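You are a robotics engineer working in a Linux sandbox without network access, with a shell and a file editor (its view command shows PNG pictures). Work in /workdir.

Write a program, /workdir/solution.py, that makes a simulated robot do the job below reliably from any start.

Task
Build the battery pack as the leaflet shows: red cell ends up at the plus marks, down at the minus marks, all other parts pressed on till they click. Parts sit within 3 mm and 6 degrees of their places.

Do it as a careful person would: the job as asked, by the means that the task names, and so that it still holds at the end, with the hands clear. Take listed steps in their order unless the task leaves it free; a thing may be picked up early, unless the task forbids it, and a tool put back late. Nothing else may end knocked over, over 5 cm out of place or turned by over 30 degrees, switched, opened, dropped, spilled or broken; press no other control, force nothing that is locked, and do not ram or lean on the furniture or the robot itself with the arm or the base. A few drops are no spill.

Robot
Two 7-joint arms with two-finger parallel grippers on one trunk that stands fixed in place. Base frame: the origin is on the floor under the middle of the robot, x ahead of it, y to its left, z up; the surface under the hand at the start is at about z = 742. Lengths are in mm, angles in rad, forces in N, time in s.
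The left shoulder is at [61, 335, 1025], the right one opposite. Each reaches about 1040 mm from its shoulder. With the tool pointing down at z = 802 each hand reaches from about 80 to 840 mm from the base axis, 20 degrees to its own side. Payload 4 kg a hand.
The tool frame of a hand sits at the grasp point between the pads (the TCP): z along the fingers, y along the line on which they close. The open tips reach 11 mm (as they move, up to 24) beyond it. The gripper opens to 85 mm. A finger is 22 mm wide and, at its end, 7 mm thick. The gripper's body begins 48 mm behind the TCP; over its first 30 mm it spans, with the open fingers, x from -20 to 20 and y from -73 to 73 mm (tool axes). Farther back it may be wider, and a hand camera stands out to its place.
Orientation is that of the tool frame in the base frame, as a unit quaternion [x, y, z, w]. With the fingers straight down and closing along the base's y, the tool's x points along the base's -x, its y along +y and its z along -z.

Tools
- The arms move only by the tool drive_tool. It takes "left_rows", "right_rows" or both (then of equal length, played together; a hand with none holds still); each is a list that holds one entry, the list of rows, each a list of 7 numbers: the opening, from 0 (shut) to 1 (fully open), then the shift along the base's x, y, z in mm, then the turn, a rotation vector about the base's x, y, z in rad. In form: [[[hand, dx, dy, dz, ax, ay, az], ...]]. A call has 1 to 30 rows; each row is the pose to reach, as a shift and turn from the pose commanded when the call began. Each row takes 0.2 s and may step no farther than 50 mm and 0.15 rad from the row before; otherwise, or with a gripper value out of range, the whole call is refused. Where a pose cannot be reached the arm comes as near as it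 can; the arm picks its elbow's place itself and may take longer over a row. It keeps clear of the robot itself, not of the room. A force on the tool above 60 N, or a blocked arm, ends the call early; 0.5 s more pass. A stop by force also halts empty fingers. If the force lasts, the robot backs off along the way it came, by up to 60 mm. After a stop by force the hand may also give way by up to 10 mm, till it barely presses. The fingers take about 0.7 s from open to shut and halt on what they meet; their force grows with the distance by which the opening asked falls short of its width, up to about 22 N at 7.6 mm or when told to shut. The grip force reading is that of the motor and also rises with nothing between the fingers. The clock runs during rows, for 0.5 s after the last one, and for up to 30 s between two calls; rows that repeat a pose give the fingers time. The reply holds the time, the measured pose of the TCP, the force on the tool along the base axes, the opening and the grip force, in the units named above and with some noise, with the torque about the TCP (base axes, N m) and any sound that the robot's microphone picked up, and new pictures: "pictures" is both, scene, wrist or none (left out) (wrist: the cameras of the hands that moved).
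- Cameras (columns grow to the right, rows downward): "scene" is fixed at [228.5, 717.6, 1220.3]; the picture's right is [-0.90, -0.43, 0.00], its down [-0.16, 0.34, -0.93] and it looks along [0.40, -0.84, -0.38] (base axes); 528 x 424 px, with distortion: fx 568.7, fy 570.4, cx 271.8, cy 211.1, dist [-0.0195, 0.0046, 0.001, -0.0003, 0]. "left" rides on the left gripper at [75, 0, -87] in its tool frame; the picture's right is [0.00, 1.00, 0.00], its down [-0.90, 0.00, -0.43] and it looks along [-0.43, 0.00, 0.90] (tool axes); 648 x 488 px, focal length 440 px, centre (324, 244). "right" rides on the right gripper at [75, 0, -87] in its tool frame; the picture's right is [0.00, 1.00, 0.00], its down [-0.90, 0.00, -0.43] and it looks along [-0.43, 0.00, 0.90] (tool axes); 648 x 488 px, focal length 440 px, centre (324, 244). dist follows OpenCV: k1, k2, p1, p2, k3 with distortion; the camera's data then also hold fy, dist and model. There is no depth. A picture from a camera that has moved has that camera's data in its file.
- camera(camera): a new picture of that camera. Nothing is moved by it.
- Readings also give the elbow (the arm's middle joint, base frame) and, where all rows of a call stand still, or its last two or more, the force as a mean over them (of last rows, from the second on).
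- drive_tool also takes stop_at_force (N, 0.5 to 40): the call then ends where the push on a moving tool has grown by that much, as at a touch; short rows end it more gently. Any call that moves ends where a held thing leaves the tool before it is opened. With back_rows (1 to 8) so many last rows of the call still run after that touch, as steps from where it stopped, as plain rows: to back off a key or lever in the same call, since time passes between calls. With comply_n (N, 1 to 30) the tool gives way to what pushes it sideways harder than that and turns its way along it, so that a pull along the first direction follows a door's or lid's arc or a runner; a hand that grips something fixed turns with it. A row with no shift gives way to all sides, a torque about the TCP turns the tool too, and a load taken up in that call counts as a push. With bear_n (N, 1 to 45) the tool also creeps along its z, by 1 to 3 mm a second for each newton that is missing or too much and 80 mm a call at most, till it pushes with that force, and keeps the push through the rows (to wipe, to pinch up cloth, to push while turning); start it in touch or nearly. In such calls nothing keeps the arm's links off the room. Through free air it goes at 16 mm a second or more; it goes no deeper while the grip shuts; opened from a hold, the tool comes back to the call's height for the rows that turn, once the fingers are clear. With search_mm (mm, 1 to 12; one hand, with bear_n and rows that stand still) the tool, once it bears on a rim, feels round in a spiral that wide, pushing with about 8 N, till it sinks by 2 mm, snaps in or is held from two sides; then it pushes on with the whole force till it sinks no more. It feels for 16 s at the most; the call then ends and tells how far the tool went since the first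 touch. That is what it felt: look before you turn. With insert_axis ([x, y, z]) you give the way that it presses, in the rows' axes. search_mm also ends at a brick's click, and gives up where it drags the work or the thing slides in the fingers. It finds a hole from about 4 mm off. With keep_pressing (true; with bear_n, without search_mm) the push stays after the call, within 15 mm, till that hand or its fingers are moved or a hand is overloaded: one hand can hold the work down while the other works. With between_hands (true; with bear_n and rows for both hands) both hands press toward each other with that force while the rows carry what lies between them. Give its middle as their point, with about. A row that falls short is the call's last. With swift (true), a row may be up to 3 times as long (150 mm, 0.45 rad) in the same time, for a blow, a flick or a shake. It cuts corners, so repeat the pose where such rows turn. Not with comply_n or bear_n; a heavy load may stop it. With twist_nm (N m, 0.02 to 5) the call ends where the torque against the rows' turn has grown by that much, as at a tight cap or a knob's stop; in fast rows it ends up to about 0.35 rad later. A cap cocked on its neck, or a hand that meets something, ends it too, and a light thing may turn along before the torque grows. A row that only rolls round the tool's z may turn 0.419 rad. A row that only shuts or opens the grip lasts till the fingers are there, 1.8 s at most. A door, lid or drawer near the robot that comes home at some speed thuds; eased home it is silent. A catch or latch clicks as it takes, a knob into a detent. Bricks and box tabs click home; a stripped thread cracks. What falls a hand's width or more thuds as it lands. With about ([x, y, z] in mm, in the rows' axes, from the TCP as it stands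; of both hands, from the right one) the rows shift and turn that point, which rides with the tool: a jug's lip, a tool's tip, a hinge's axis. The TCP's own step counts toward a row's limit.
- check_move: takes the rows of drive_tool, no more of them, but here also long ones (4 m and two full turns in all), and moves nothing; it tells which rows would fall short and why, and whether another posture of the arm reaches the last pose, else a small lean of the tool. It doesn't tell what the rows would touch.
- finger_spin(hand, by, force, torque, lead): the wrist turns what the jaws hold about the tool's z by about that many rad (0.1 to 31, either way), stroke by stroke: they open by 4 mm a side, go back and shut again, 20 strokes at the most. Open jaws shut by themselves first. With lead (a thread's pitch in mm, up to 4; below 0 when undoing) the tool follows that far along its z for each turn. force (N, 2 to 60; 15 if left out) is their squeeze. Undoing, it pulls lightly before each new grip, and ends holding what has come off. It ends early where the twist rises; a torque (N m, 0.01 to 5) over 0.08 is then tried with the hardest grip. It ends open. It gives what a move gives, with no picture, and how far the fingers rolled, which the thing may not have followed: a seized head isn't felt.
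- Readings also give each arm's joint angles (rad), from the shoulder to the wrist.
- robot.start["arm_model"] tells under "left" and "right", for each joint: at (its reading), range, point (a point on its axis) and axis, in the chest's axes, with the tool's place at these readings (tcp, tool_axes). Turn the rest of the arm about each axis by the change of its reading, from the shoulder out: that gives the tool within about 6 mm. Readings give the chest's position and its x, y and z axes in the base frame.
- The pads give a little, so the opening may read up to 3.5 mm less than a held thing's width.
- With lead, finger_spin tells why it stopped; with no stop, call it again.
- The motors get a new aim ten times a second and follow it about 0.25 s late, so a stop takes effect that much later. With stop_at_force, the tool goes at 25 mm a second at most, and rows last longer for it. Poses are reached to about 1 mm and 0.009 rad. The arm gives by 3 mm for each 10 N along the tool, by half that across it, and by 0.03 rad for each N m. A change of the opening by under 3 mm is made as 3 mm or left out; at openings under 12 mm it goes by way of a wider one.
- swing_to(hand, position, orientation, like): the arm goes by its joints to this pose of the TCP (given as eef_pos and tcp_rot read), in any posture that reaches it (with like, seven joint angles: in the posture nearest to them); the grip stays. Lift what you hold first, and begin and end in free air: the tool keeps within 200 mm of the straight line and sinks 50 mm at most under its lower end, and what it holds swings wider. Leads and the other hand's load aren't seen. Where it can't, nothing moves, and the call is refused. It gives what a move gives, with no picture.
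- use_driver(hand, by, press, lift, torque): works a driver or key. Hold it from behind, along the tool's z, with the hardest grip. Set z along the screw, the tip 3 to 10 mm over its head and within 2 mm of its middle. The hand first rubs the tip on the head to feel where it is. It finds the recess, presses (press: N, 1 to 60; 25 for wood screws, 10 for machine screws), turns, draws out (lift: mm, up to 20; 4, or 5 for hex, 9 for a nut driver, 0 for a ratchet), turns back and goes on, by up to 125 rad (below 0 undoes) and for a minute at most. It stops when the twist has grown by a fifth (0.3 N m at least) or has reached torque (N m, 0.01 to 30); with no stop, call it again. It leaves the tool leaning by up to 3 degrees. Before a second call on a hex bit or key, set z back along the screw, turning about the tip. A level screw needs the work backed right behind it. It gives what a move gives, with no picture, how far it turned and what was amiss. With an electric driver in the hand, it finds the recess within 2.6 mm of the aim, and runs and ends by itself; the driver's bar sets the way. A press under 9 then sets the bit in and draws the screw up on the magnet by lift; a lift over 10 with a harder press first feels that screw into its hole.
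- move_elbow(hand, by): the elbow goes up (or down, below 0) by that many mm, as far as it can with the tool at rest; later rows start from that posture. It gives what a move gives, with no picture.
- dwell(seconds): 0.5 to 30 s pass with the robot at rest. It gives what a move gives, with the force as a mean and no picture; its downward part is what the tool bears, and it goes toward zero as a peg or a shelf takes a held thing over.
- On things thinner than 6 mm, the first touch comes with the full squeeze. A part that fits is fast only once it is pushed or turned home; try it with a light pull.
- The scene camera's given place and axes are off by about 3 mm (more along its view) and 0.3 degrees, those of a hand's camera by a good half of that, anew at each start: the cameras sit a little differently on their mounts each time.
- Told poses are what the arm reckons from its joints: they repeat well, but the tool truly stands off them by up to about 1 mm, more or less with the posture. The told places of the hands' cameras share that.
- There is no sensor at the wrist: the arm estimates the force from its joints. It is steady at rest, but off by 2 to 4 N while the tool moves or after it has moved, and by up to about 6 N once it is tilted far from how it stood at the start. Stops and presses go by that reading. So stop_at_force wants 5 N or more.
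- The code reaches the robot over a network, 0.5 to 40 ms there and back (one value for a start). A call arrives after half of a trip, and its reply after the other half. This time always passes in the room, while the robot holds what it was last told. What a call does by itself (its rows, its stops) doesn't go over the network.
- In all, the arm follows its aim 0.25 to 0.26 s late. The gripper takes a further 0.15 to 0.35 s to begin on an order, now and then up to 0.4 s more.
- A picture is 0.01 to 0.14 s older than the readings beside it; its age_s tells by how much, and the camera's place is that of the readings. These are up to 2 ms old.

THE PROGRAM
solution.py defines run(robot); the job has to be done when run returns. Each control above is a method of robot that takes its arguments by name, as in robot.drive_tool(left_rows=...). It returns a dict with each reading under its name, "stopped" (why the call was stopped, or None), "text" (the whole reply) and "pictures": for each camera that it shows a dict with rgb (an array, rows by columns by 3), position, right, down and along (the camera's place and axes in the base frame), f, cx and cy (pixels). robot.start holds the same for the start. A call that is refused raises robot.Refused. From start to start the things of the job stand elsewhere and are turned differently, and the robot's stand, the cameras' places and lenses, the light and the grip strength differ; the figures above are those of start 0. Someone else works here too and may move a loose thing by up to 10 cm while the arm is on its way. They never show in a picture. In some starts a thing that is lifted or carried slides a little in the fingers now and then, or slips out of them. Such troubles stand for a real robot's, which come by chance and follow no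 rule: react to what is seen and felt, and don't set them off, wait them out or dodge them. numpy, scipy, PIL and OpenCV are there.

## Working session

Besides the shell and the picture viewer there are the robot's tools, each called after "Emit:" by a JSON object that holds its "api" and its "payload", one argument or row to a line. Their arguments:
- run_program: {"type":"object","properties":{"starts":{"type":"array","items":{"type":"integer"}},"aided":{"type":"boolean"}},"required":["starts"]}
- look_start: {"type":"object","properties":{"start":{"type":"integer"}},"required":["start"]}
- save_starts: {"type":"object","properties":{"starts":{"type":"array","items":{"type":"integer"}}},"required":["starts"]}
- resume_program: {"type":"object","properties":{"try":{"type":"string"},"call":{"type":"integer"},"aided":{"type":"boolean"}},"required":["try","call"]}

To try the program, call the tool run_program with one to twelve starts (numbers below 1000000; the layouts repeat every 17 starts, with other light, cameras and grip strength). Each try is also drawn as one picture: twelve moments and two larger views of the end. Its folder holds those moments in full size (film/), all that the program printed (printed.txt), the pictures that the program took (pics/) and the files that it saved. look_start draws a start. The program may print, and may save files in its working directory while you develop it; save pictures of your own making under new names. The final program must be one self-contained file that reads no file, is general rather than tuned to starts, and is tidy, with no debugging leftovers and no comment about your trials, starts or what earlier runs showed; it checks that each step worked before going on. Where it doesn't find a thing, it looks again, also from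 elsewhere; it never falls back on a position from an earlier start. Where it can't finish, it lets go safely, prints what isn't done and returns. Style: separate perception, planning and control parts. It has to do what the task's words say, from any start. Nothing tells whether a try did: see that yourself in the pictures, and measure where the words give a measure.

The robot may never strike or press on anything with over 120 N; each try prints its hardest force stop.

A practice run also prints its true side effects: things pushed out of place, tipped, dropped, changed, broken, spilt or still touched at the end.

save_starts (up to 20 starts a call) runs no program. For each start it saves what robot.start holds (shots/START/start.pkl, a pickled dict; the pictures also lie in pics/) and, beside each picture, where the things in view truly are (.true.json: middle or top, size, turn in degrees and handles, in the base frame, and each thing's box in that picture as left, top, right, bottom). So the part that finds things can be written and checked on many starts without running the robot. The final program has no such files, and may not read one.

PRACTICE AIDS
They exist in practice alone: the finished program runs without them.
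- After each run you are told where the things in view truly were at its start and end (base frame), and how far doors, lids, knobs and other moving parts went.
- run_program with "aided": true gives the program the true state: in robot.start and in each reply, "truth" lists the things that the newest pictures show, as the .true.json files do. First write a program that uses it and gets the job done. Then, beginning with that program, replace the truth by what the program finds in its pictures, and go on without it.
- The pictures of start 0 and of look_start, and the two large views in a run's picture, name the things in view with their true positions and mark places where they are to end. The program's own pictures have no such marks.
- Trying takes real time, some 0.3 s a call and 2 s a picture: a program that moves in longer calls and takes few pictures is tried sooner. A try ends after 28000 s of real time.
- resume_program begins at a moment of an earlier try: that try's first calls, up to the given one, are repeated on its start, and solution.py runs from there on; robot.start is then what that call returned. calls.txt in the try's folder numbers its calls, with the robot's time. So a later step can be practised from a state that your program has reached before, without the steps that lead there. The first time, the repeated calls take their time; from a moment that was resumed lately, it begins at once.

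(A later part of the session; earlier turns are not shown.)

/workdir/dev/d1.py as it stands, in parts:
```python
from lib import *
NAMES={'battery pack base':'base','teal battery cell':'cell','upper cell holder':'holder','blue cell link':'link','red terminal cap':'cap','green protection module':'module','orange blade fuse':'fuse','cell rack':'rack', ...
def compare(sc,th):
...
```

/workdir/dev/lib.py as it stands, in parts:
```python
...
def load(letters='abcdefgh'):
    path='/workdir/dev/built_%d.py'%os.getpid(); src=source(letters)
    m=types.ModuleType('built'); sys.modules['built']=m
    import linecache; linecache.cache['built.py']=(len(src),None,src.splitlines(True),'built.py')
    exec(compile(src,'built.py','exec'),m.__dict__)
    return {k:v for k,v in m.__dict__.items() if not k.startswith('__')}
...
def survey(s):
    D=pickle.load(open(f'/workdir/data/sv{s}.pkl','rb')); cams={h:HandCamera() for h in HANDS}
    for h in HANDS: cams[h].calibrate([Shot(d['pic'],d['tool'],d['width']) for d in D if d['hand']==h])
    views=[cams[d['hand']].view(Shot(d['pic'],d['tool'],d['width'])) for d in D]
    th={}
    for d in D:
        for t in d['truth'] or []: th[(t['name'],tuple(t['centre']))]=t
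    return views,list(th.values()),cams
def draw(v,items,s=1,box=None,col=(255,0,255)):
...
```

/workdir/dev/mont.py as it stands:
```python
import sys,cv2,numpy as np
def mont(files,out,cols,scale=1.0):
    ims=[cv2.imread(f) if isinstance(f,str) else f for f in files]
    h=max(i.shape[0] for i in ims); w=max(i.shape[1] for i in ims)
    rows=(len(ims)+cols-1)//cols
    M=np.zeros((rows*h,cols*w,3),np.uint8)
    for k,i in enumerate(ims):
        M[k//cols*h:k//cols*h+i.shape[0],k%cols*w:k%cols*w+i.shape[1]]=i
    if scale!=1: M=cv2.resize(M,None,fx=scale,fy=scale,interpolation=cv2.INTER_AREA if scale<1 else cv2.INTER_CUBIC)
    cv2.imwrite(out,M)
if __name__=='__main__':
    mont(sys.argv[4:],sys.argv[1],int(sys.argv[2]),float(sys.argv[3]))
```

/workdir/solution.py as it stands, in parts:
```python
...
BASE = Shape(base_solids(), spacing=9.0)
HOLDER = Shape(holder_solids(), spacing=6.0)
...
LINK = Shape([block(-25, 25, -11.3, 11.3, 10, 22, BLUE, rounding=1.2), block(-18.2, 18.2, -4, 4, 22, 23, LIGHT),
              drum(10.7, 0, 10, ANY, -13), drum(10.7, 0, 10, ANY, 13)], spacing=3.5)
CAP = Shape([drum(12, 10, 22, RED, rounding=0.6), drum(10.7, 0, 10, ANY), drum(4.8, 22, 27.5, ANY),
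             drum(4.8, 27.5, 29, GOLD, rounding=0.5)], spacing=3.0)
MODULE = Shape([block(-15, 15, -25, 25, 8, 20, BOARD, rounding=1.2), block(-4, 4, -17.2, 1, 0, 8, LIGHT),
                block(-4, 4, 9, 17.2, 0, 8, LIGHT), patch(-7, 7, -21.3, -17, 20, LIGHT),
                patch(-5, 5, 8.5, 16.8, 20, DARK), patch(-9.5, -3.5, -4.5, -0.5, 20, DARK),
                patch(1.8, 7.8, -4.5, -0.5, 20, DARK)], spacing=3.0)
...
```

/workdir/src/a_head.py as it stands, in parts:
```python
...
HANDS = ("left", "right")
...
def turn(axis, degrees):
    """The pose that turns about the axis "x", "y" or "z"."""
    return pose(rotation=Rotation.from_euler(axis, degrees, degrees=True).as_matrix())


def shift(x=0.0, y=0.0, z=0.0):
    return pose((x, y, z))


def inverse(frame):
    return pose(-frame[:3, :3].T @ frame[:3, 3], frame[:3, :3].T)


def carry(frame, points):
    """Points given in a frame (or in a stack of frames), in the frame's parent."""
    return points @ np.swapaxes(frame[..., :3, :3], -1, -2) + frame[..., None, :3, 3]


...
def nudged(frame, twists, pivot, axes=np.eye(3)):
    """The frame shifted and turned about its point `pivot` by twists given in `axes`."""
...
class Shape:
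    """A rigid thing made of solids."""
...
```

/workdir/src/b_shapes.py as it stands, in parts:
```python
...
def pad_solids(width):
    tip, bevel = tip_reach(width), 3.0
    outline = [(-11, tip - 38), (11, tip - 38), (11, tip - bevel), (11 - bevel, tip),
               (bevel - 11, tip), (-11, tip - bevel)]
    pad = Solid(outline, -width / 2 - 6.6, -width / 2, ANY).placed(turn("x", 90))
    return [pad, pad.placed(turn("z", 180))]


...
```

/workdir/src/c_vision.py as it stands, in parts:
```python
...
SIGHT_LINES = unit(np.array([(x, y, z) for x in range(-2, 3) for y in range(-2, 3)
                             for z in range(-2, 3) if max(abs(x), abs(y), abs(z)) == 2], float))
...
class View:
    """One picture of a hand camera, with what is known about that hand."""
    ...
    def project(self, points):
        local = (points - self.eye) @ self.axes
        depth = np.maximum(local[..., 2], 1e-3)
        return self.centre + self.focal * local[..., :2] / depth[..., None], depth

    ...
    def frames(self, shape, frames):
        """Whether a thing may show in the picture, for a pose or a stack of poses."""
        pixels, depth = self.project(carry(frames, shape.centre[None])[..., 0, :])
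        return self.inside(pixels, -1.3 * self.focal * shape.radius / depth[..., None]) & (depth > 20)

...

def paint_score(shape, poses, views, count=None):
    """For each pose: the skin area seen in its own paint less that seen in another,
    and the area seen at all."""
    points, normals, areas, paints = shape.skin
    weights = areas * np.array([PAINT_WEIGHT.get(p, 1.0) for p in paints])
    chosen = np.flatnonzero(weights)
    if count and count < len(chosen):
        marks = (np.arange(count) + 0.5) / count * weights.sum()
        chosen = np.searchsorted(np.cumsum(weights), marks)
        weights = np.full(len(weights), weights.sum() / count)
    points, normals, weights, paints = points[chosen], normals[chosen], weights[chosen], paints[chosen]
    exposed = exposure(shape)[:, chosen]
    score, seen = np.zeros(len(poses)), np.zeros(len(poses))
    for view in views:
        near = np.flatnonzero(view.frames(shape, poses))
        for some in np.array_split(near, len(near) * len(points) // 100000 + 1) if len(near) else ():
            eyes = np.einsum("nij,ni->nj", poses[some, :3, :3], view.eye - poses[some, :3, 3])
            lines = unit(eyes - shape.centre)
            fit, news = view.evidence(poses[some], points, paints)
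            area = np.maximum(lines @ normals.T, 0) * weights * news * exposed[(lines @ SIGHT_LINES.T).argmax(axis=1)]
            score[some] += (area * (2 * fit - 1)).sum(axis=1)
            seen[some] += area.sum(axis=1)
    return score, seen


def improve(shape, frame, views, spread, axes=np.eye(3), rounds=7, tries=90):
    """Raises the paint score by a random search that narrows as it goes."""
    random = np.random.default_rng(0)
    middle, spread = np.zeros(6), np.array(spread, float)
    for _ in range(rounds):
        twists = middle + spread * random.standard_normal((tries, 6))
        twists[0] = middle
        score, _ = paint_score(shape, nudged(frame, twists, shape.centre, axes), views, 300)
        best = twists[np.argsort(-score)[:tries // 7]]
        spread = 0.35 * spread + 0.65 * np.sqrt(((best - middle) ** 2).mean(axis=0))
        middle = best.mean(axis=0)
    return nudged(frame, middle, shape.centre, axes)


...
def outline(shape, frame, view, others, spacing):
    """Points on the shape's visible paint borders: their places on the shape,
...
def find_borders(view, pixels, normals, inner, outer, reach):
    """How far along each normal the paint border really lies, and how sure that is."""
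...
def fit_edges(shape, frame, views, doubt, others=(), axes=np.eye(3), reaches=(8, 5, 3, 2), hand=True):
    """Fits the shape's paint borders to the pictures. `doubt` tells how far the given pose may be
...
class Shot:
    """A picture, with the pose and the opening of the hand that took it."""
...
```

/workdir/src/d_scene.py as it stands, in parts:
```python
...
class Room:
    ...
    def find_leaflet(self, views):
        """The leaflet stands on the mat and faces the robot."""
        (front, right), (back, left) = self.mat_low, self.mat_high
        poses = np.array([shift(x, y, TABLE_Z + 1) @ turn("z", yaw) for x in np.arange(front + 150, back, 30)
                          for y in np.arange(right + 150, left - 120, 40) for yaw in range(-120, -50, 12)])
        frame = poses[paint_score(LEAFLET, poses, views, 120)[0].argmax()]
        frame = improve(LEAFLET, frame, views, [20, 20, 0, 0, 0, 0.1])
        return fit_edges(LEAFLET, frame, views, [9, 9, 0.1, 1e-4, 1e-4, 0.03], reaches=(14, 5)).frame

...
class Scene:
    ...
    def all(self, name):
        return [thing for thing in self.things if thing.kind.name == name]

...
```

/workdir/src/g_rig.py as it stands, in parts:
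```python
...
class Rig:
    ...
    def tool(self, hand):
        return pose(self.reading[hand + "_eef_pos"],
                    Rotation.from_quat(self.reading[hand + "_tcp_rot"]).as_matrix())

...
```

View /workdir/dev/m1.png

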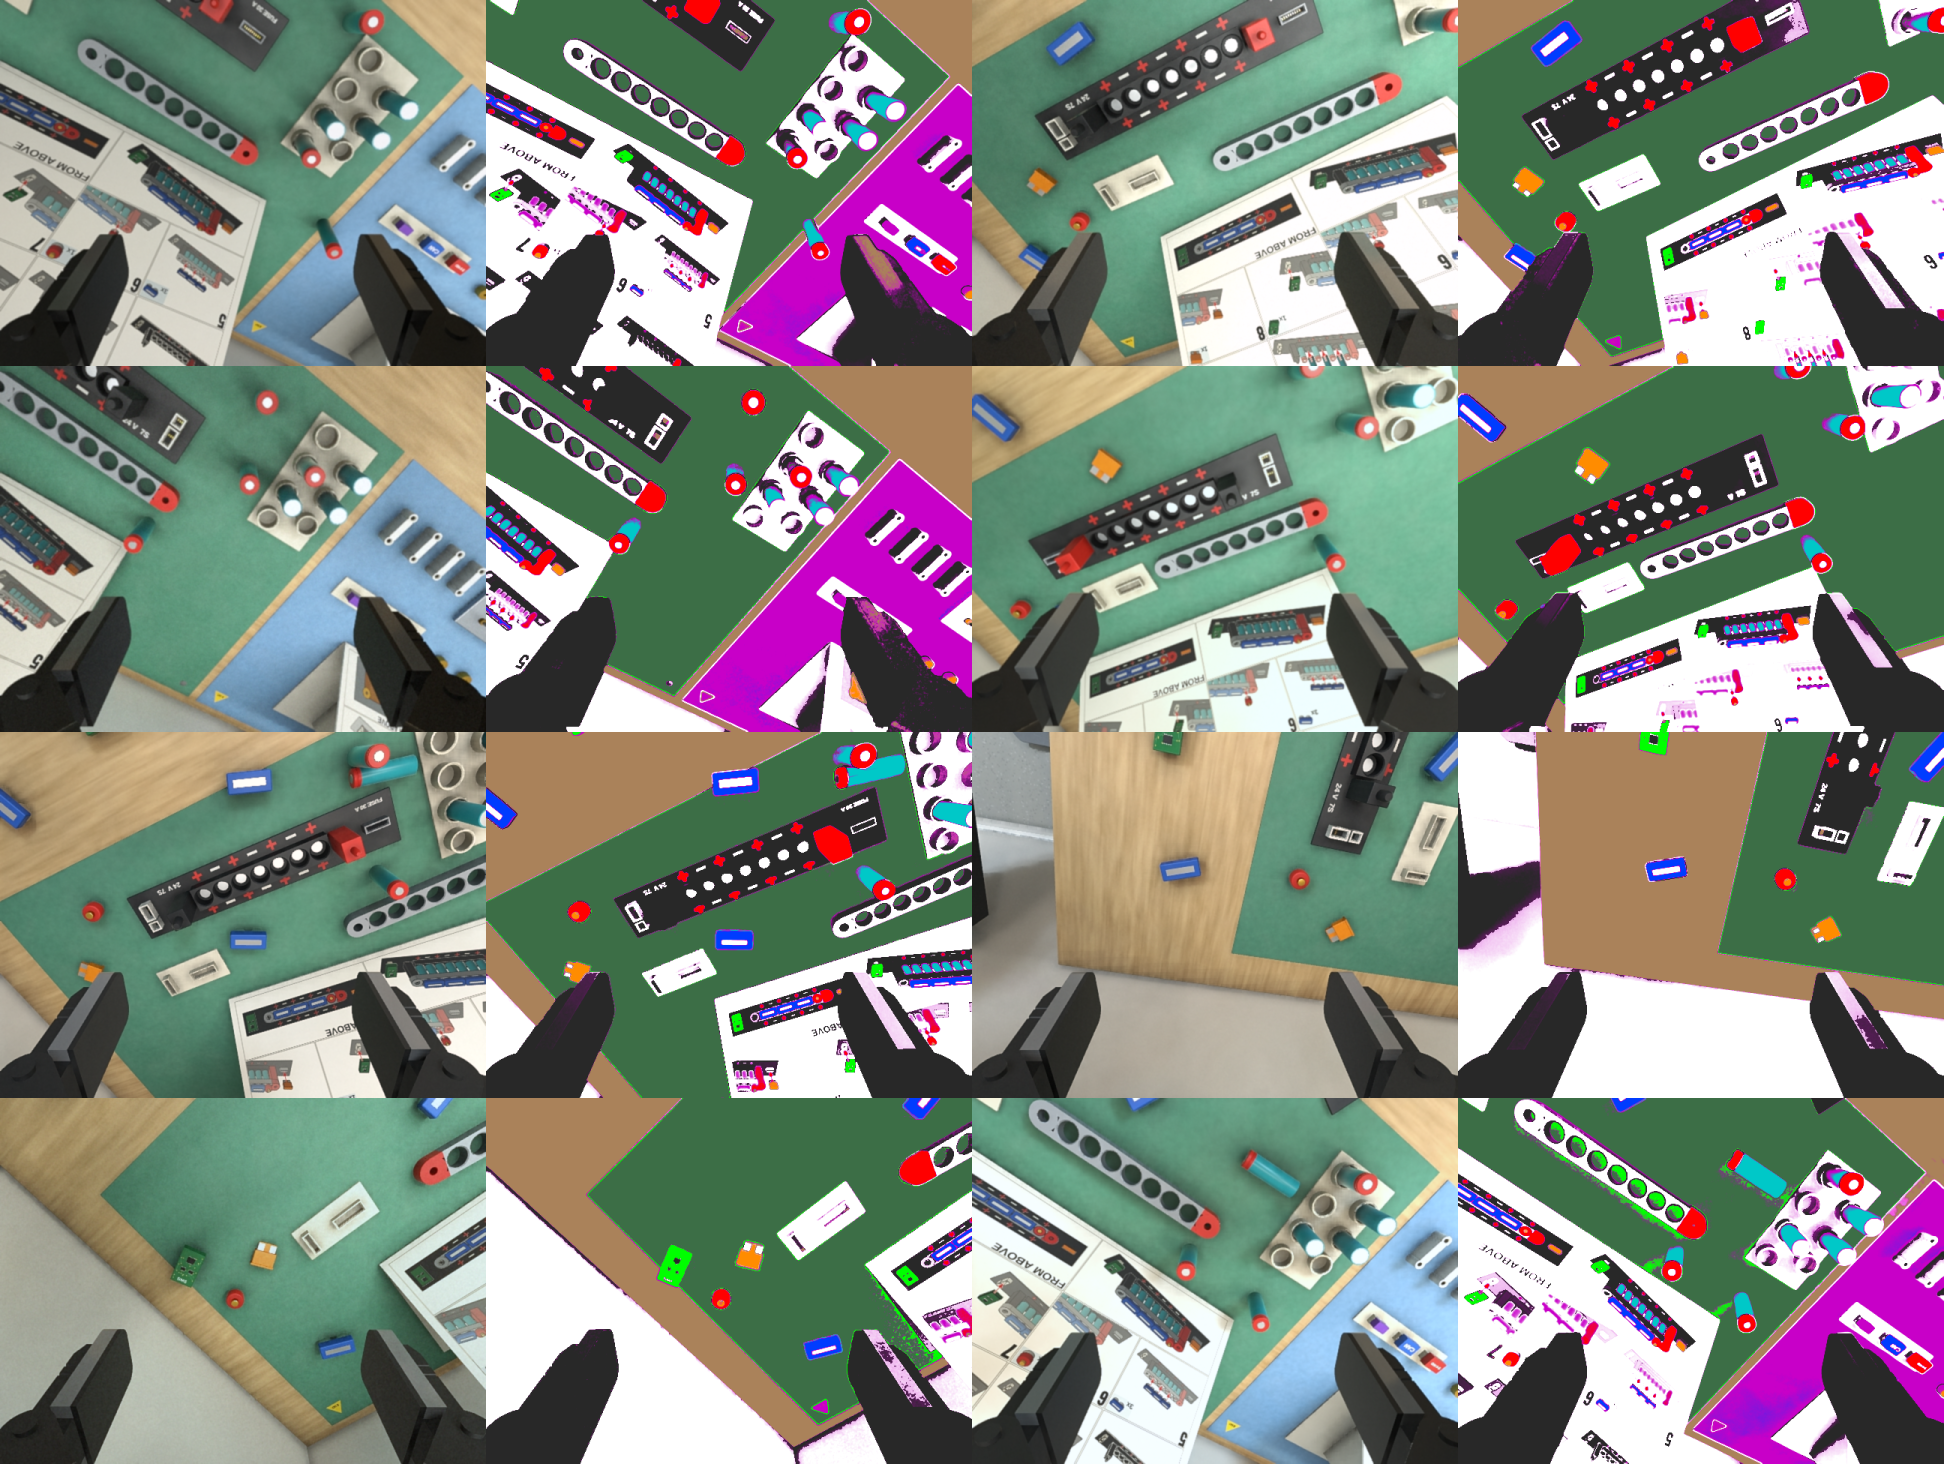

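```bash
cd /workdir && python - <<'EOF'
s=open('src/c_vision.py').read()
s=s.replace('''def paint_score(shape, poses, views, count=None):
    """For each pose: the skin area seen in its own paint less that seen in another,
    and the area seen at all."""''','''def paint_score(shape, poses, views, count=None, strictness=1.0):
    """For each pose: the skin area seen in its own paint less `strictness` times that seen
    in another, and the area seen at all. Faces seen at a slant count for less."""''')
s=s.replace('''            area = np.maximum(lines @ normals.T, 0) * weights * news * exposed[(lines @ SIGHT_LINES.T).argmax(axis=1)]''','''            area = np.maximum(lines @ normals.T, 0) ** 2 * weights * news
            area *= exposed[(lines @ SIGHT_LINES.T).argmax(axis=1)]''')
s=s.replace('(area * (2 * fit - 1))','(area * (fit - strictness * (1 - fit)))')
s=s.replace('def improve(shape, frame, views, spread, axes=np.eye(3), rounds=7, tries=90):','def improve(shape, frame, views, spread, strictness=1.0, rounds=7, tries=90):')
s=s.replace('nudged(frame, twists, shape.centre, axes), views, 300)','nudged(frame, twists, shape.centre), views, 300, strictness)')
s=s.replace('    return nudged(frame, middle, shape.centre, axes)','    return nudged(frame, middle, shape.centre)')
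open('src/c_vision.py','w').write(s)
s=open('src/d_scene.py').read()
s=s.replace('paint_score(LEAFLET, poses, views, 120)','paint_score(LEAFLET, poses, views, 150, strictness=12)')
s=s.replace('[20, 20, 0, 0, 0, 0.1])','[20, 20, 0, 0, 0, 0.1], strictness=12)')
open('src/d_scene.py','w').write(s)
EOF
cat > dev/dall.sh <<'EOF'
cd /workdir
(python dev/d1.py -v 0 1 2 3 4 5 6 7 8 > /tmp/a.txt & python dev/d1.py -v 9 10 11 12 13 14 15 16 > /tmp/b.txt; wait); cat /tmp/a.txt /tmp/b.txt | awk '/^==|^   /{print;next} {for(i=1;i<=NF;i++){if($i=="found")f=$(i+1); if($i=="ratio")r=$(i+1)} if(f<0.5||r<0.25)print}'
EOF
bash dev/dall.sh
```

```text
cell [762.6 146.7 736.9] found 0.20 len 464 ratio 0.86 seen 695
cell [762.6 146.7 736.9] found 0.20 len 464 ratio 0.86 seen 695
cell [ 802.6 -209.8  739.2] found 0.04 len 354 ratio 0.94 seen 608
cell [789.6 -18.3 749.4] found 0.08 len 192 ratio 1.00 seen 409
== 0 [ 458. -430.] [978. 278.] lost ['cell'] 18.3
    cell [371.0, 68.0, 775.0] err [122.85  58.07   2.06] tilt 0/0
    link [718.0, -418.0, 753.0] err [-0.91  7.61 -4.19] tilt 57/0
    leaflet err [2.95 0.7 ]
cell [757.6 152.5 744.7] found 0.00 len 440 ratio 0.98 seen 648
cell [757.6 152.5 744.7] found 0.00 len 440 ratio 0.98 seen 648
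cell [764.2 -26.9 751.1] found 0.13 len 246 ratio 0.96 seen 472
cell [592.2 168.1 774.4] found 0.55 len 442 ratio 0.13 seen 747
module [661.2 -95.2 752.1] found 0.47 len 1524 ratio 0.82 seen 5618
== 1 [ 458. -430.] [978. 278.] lost [] 14.8
    cell [593.0, 167.0, 781.0] err [-0.8   1.14 -6.61] tilt 177/180
    leaflet err [3.94 0.12]
rack [667.5 102.5 752. ] found 0.68 len 2345 ratio 0.21 seen 28879
== 2 [ 558. -530.] [1078.  178.] lost [] 15.9
    cell [648.0, 78.0, 781.0] err [ 2.56 -0.92 -1.85] tilt 4/0
    module [698.0, -442.0, 752.0] err [ 1.9  -3.07  0.06] tilt 21/0
    fuse [617.0, -443.0, 747.0] err [ 0.75 -2.94 -0.44] tilt 88/88
cell [606.8 188.8 773. ] found 0.44 len 440 ratio 0.29 seen 650
== 3 [ 458. -430.] [978. 278.] lost [] 14.6
    cell [608.0, 188.0, 781.0] err [-1.19  0.76 -7.96] tilt 176/180
    link [810.0, -367.0, 753.0] err [-1.76 -3.07  1.22] tilt 11/0
rack [ 782.8 -271.   752. ] found 0.33 len 1320 ratio 0.28 seen 13883
rack [869.6  42.2 752. ] found 0.30 len 339 ratio 0.51 seen 1684
rack [641.5 144.4 752. ] found 0.48 len 2531 ratio -0.01 seen 30902
cell [660.6 119.2 777.1] found 0.41 len 1168 ratio 0.35 seen 2635
cell [643.1 168.2 777.1] found 0.41 len 996 ratio 0.22 seen 2109
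cell [444.2   7.8 775.1] found 0.45 len 726 ratio 0.48 seen 1747
== 4 [ 510. -482.] [1030.  226.] lost ['rack'] 15.2
    cell [660.0, 119.0, 781.0] err [ 0.63  0.24 -3.94] tilt 180/180
    cell [642.0, 168.0, 781.0] err [ 1.08  0.22 -3.94] tilt 180/180
    MISSING rack [641.0, 144.0, 752.0]
    stand [723.0, -277.0, 750.0] err [1.27 0.8  3.64] tilt 4/0
    leaflet err [ 5.24 -0.46]
cell [789.8 -14.5 735.3] found 0.15 len 374 ratio 0.83 seen 664
cell [801.7  48.7 746. ] found 0.00 len 248 ratio 1.00 seen 549
cell [789.8 -14.5 735.3] found 0.15 len 374 ratio 0.83 seen 664
cell [801.7  48.7 746. ] found 0.00 len 248 ratio 1.00 seen 549
cell [803.1  32.7 745. ] found 0.00 len 248 ratio 0.98 seen 538
== 5 [ 458. -430.] [978. 278.] lost ['cell'] 14.2
    cell [593.0, 167.0, 781.0] err [-38.96   0.58   0.07] tilt 0/180
    leaflet err [3.04 0.15]
module [ 562.8 -311.5  744.5] found 0.28 len 1798 ratio 0.70 seen 7622
module [ 559.9 -308.8  746.9] found 0.34 len 1764 ratio 0.74 seen 7154
module [ 565.  -310.9  745.4] found 0.27 len 1658 ratio 0.63 seen 7683
== 6 [ 458. -430.] [978. 278.] lost ['module'] 14.3
    base [388.0, -23.0, 783.0] err [ 0.18 -0.71  3.72] tilt 0/0
    MISSING module [558.0, -304.0, 752.0]
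    leaflet err [ 3.24 -0.21]
cell [594.3  67.8 772.4] found 0.43 len 710 ratio 0.58 seen 556
== 7 [ 458. -530.] [978. 178.] lost [] 14.0
    cell [300.0, -46.0, 775.0] err [-1.94 -2.    6.82] tilt 6/0
    cell [593.0, 67.0, 781.0] err [ 1.32  0.82 -8.63] tilt 178/180
    holder [684.0, -138.0, 751.0] err [ 1.74 -1.54 -5.33] tilt 0/0
    link [481.0, -484.0, 753.0] err [ 1.11 -1.6  -3.07] tilt 4/0
    module [490.0, -158.0, 752.0] err [ 1.16 -2.2  -6.48] tilt 3/0
cell [542.9 112.1 781. ] found 0.49 len 630 ratio 0.78 seen 425
== 8 [ 458. -530.] [978. 178.] lost [] 7.1
    leaflet err [ 3.48 -0.68]
cell [770.2 162.6 733.3] found 0.17 len 420 ratio 0.89 seen 620
cell [779.5 135.7 743.9] found 0.00 len 258 ratio 1.00 seen 536
cell [596.1 186.6 772.3] found 0.46 len 464 ratio 0.21 seen 691
link [ 399.  -236.6  762.2] found 0.45 len 750 ratio 0.58 seen 861
module [ 836.3 -301.8  754.3] found 0.37 len 884 ratio 0.62 seen 4718
== 9 [ 458. -430.] [978. 278.] lost [] 17.0
    cell [596.0, 187.0, 781.0] err [ 0.07 -0.35 -8.66] tilt 175/180
    link [750.0, -315.0, 753.0] err [2.86 1.39 0.52] tilt 0/0
    link [396.0, -237.0, 751.0] err [ 3.    0.35 11.16] tilt 168/0
    module [833.0, -301.0, 752.0] err [ 3.31 -0.85  2.27] tilt 153/0
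    leaflet err [4.08 0.96]
    stand [673.0, -228.0, 750.0] err [2.14 0.99 3.55] tilt 3/0
== 10 [ 458. -430.] [978. 278.] lost [] 16.2
    module [430.0, 39.0, 750.0] err [ 345.6  -246.71   17.  ] tilt 90/0
module [ 832.9 -441.7  753.7] found 0.43 len 766 ratio 0.74 seen 4086
== 11 [ 558. -482.] [1078.  226.] lost [] 14.7
    link [505.0, -200.0, 751.0] err [-0.25 -0.23  3.21] tilt 1/0
    module [829.0, -438.0, 752.0] err [ 3.91 -3.74  1.72] tilt 45/0
    leaflet err [ 5.95 -2.33]
module [ 723.4 -294.8  744.8] found 0.33 len 1202 ratio 0.59 seen 5192
module [ 724.1 -293.1  747.1] found 0.29 len 908 ratio 0.48 seen 6326
module [ 727.7 -295.1  749.8] found 0.31 len 992 ratio 0.58 seen 4834
== 12 [ 458. -430.] [978. 278.] lost ['module'] 16.0
    MISSING module [721.0, -294.0, 752.0]
    fuse [368.0, -123.0, 745.0] err [-0.3   0.77 -0.09] tilt 101/88
== 13 [ 558. -430.] [1078.  278.] lost [] 14.3
    link [722.0, -62.0, 753.0] err [ 2.39 -0.27  0.86] tilt 20/0
cell [ 854.  -263.9  731.2] found 0.17 len 290 ratio 0.99 seen 463
cell [857.6 -25.8 752.9] found 0.05 len 226 ratio 0.95 seen 424
cell [ 854.3 -384.   737.8] found 0.12 len 294 ratio 0.96 seen 535
cell [ 854.  -263.9  731.2] found 0.17 len 290 ratio 0.99 seen 463
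cell [857.6 -25.8 752.9] found 0.05 len 226 ratio 0.95 seen 424
link [ 463.8 -280.9  749.3] found 0.48 len 1026 ratio 0.44 seen 2834
module [450.2 -84.  757.5] found 0.30 len 632 ratio 0.24 seen 1750
module [440.8 -81.3 753.4] found 0.36 len 538 ratio 0.31 seen 1208
== 14 [ 510. -478.] [1030.  226.] lost ['cell'] 14.4
    cell [609.0, 184.0, 781.0] err [-40.79  -1.52   0.05] tilt 180/180
    link [463.0, -280.0, 751.0] err [ 0.8  -0.89 -1.73] tilt 112/0
    module [451.0, -81.0, 750.0] err [-10.16  -0.31   3.39] tilt 77/0
    stand [723.0, -277.0, 750.0] err [ 0.84 -0.11  2.82] tilt 4/0
    leaflet err [ 3.4  -1.45]
== 15 [ 458. -530.] [978. 178.] lost [] 14.7
    leaflet err [  3.25 -11.71]
base [667.1 -73.6 783.5] found 0.40 len 12980 ratio 0.70 seen 28110
holder [685.6 194.6 751.1] found 0.25 len 4313 ratio 0.45 seen 8802
holder [681.8 192.2 757.5] found 0.16 len 2542 ratio 0.44 seen 7515
holder [695.5 156.4 757.5] found 0.17 len 3027 ratio 0.12 seen 8240
stand [ 774.6 -230.   750. ] found 0.47 len 1218 ratio 0.83 seen 8116
link [567.  -42.5 743.2] found 0.49 len 1814 ratio 0.59 seen 5435
module [ 436.8 -152.5  750. ] found 0.46 len 840 ratio 0.61 seen 3179
== 16 [ 558. -430.] [1078.  278.] lost ['holder'] 14.8
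    cell [736.0, 67.0, 777.0] err [ 4.26 -0.47 -5.56] tilt 1/0
    cell [757.0, 283.0, 753.0] err [ 0.22  2.01 -2.41] tilt 90/90
    MISSING holder [790.0, 125.0, 751.0]
    link [467.0, -307.0, 751.0] err [-0.45 -4.28 -2.64] tilt 1/0
    link [563.0, -39.0, 753.0] err [ 3.98 -3.51 -9.78] tilt 2/0
    cap [622.0, -294.0, 756.0] err [ 2.59 -4.52 -5.8 ] tilt 1/0
    module [435.0, -150.0, 750.0] err [ 1.83 -2.52  0.05] tilt 0/0
    fuse [704.0, -364.0, 747.0] err [ 3.34 -4.89 -6.5 ] tilt 93/88
    stand [773.0, -227.0, 750.0] err [ 1.61 -3.01 -0.02] tilt 0/0
```

```bash
cd /workdir && cat > dev/b1.py <<'EOF'
from lib import *
from scipy.optimize import least_squares
SH={'battery pack base':(BASE,shift(-1.3,0,-41.5)),'upper cell holder':(HOLDER,shift(0,0,-9)),'blue cell link':(LINK,shift(0,0,-11.5)),'red terminal cap':(CAP,shift(0,0,-14.5)),'green protection module':(MODULE,shift(0,0,-10))}
def tpose(t):
    sh,o=SH[t['name']]
    return sh,shift(*t['centre'])@turn('z',t['yaw'])@turn('x',t['tilt'])@o
for s in map(int,sys.argv[1:]):
    views,th,cams=survey(s); D=pickle.load(open(f'data/sv{s}.pkl','rb'))
    items=[tpose(t) for t in th if t['name'] in SH and t['tilt']==0]
    M=[]
    for v,d in zip(views,D):
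        for k,(sh,T) in enumerate(items):
            if not v.frames(sh,T): continue
            f=fit_edges(sh,T,[v],[4,4,4,.01,.01,.03],reaches=(12,8,4,2))
            if f.found<0.55 or f.length<100: continue
            P,n,i,o=outline(sh,f.frame,v,[(v.hand,v.tool)],4); px,_=v.project(carry(f.frame,P)); off,sure=find_borders(v,px,n,i,o,2)
            M.append((v,HANDS.index(d['hand']),k,P,n,px+off[:,None]*n,sure))
    def res(p,free):
        r=[]
        for v,h,k,P,n,seen,sure in M:
            c=p[6*h:6*h+6]*free; T=nudged(items[k][1],np.r_[p[12+4*k:15+4*k],0,0,p[15+4*k]/100],items[k][0].centre)
            X=carry(inverse(nudged(v.tool,np.r_[c[:3],c[3:]/57.3],np.array([0,0,0.]),v.tool[:3,:3]))@T,P)
            r.append(((v.project(carry(v.tool,X))[0]-seen)*n).sum(1)*sure)
        return np.r_[np.concatenate(r),p[:12]*0.3,p[12:]*3]
    out=[]
    for free in ([0,0,0,0,0,0],[0,0,0,1,1,1],[1,1,1,1,1,1]):
        r=least_squares(res,np.zeros(12+4*len(items)),args=(np.array(free),),loss='soft_l1',f_scale=0.5,max_nfev=8)
        out.append(f'{np.abs(r.fun).mean():.2f} '+(f'{r.x[:6]} {r.x[6:12]}' if free[0] else f'{r.x[3:6]} {r.x[9:12]}' if free[3] else ''))
    print(s,*out,sep=' | ')
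EOF
python dev/b1.py 0 2 4 6 7 > /tmp/a.txt & python dev/b1.py 9 11 13 14 16; wait; cat /tmp/a.txt
```

```text
9 | 1.05  | 0.53 [ 0.02 -0.08 -0.15] [ 0.35  0.08 -0.09] | 0.52 [-1.18  0.95  1.16  0.16  0.13 -0.1 ] [ 0.59  0.26  1.32  0.38 -0.03 -0.08]
11 | 0.72  | 0.47 [ 0.13 -0.07 -0.1 ] [-0.13  0.07 -0.31] | 0.46 [-0.29 -1.21  1.46 -0.09 -0.   -0.1 ] [-0.25 -0.26  2.56 -0.18  0.1  -0.33]
13 | 0.83  | 0.47 [ 0.42 -0.02 -0.15] [ 0.09 -0.1  -0.15] | 0.46 [-1.32 -0.49 -2.03  0.2   0.28 -0.14] [-0.1   0.39  0.53  0.14 -0.11 -0.14]
14 | 0.58  | 0.49 [ 0.09 -0.09 -0.01] [ 0.07 -0.03  0.03] | 0.48 [-1.4   1.16  1.85  0.27  0.09  0.13] [ 0.34 -0.42  1.89  0.   -0.1   0.01]
16 | 1.53  | 0.59 [ 0.02 -0.02  0.11] [-0.35  0.6  -0.08] | 0.48 [-0.34  0.9   0.59  0.27 -0.09  0.17] [ 4.47  1.48 -3.32 -0.06 -0.03  0.05]
0 | 0.51  | 0.48 [ 0.05 -0.    0.11] [0.03 0.   0.13] | 0.48 [ 0.06  0.09  1.05  0.07 -0.02  0.11] [ 0.01 -0.55  1.04 -0.06 -0.01  0.11]
2 | 0.79  | 0.47 [ 0.13 -0.07  0.05] [-0.02  0.22 -0.07] | 0.46 [ 1.3   0.11  1.27  0.17 -0.25  0.  ] [ 0.76 -0.31  1.12 -0.07  0.1  -0.07]
4 | 0.81  | 0.48 [0.18 0.04 0.08] [ 0.21 -0.02 -0.16] | 0.46 [-1.46  0.97  0.08  0.22  0.29  0.2 ] [ 0.64 -0.76  2.29  0.07 -0.14 -0.18]
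6 | 0.74  | 0.47 [-0.17  0.2  -0.02] [-0.1   0.15  0.11] | 0.47 [ 0.45  1.22  1.01  0.05  0.1  -0.01] [-0.98 -0.24  0.08 -0.15  0.31  0.1 ]
7 | 0.99  | 0.61 [-0.03  0.25 -0.16] [-0.14  0.33  0.03] | 0.46 [-0.3   0.25  1.14  0.13  0.3  -0.2 ] [ 2.58  1.22 -2.77  0.11 -0.01  0.09]
```

```bash
cd /workdir && cat > dev/p2.py <<'EOF'
from lib import *
ims=[]
for s in (16,7,0):
    D=[d for d in pickle.load(open(f'data/sv{s}.pkl','rb')) if d['hand']=='right']; d=D[-1]
    blend=np.mean([e['pic']['rgb'] for e in D],0)
    v=View(Shot({**d['pic'],'rgb':blend},d['tool'],d['width']),np.zeros(3),np.ones(3,np.float32)); pads=Shape(pad_solids(d['width']))
    fits=[fit_edges(pads,d['tool']@shift(x,y,z),[v],[3,3,3,1e-4,1e-4,1e-4],hand=False) for x in(-3,0,3) for y in(-2.5,0,2.5) for z in(-4,0,4)]
    fits.sort(key=lambda f:-f.found); seen=[]
    for f in fits:
        o=-(inverse(d['tool'])@f.frame)[:3,3]
        if all(np.linalg.norm(o-p)>0.6 for p in seen): seen.append(o); print(s,o,round(f.found,2),d['width'])
    v.rgb=v.rgb**0.6
    ims.append(draw(v,[(pads,fits[0].frame)],2,(0,280,648,488)))
mont(ims,'dev/m1.png',1)
EOF
python dev/p2.py | awk '{c[$1]++; if(c[$1]<5)print}'
```

```text
16 [ 3.71  0.75 -1.3 ] 0.63 85.0
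16 [ 3.7   0.74 -2.96] 0.51 85.0
16 [3.71 0.74 3.47] 0.48 85.0
16 [1.29 2.5  2.43] 0.31 85.0
7 [ 2.21 -0.85 -5.37] 0.58 85.2
7 [ 2.21 -0.85  3.14] 0.47 85.2
7 [ 2.19 -0.85 -1.01] 0.46 85.2
7 [-0.13 -2.53 -1.56] 0.32 85.2
0 [-0.37 -1.92 -1.11] 0.64 85.2
0 [-0.55 -2.04 -3.04] 0.55 85.2
0 [-0.55 -2.03  4.06] 0.48 85.2
0 [ 3.75  0.   -6.23] 0.43 85.2
```

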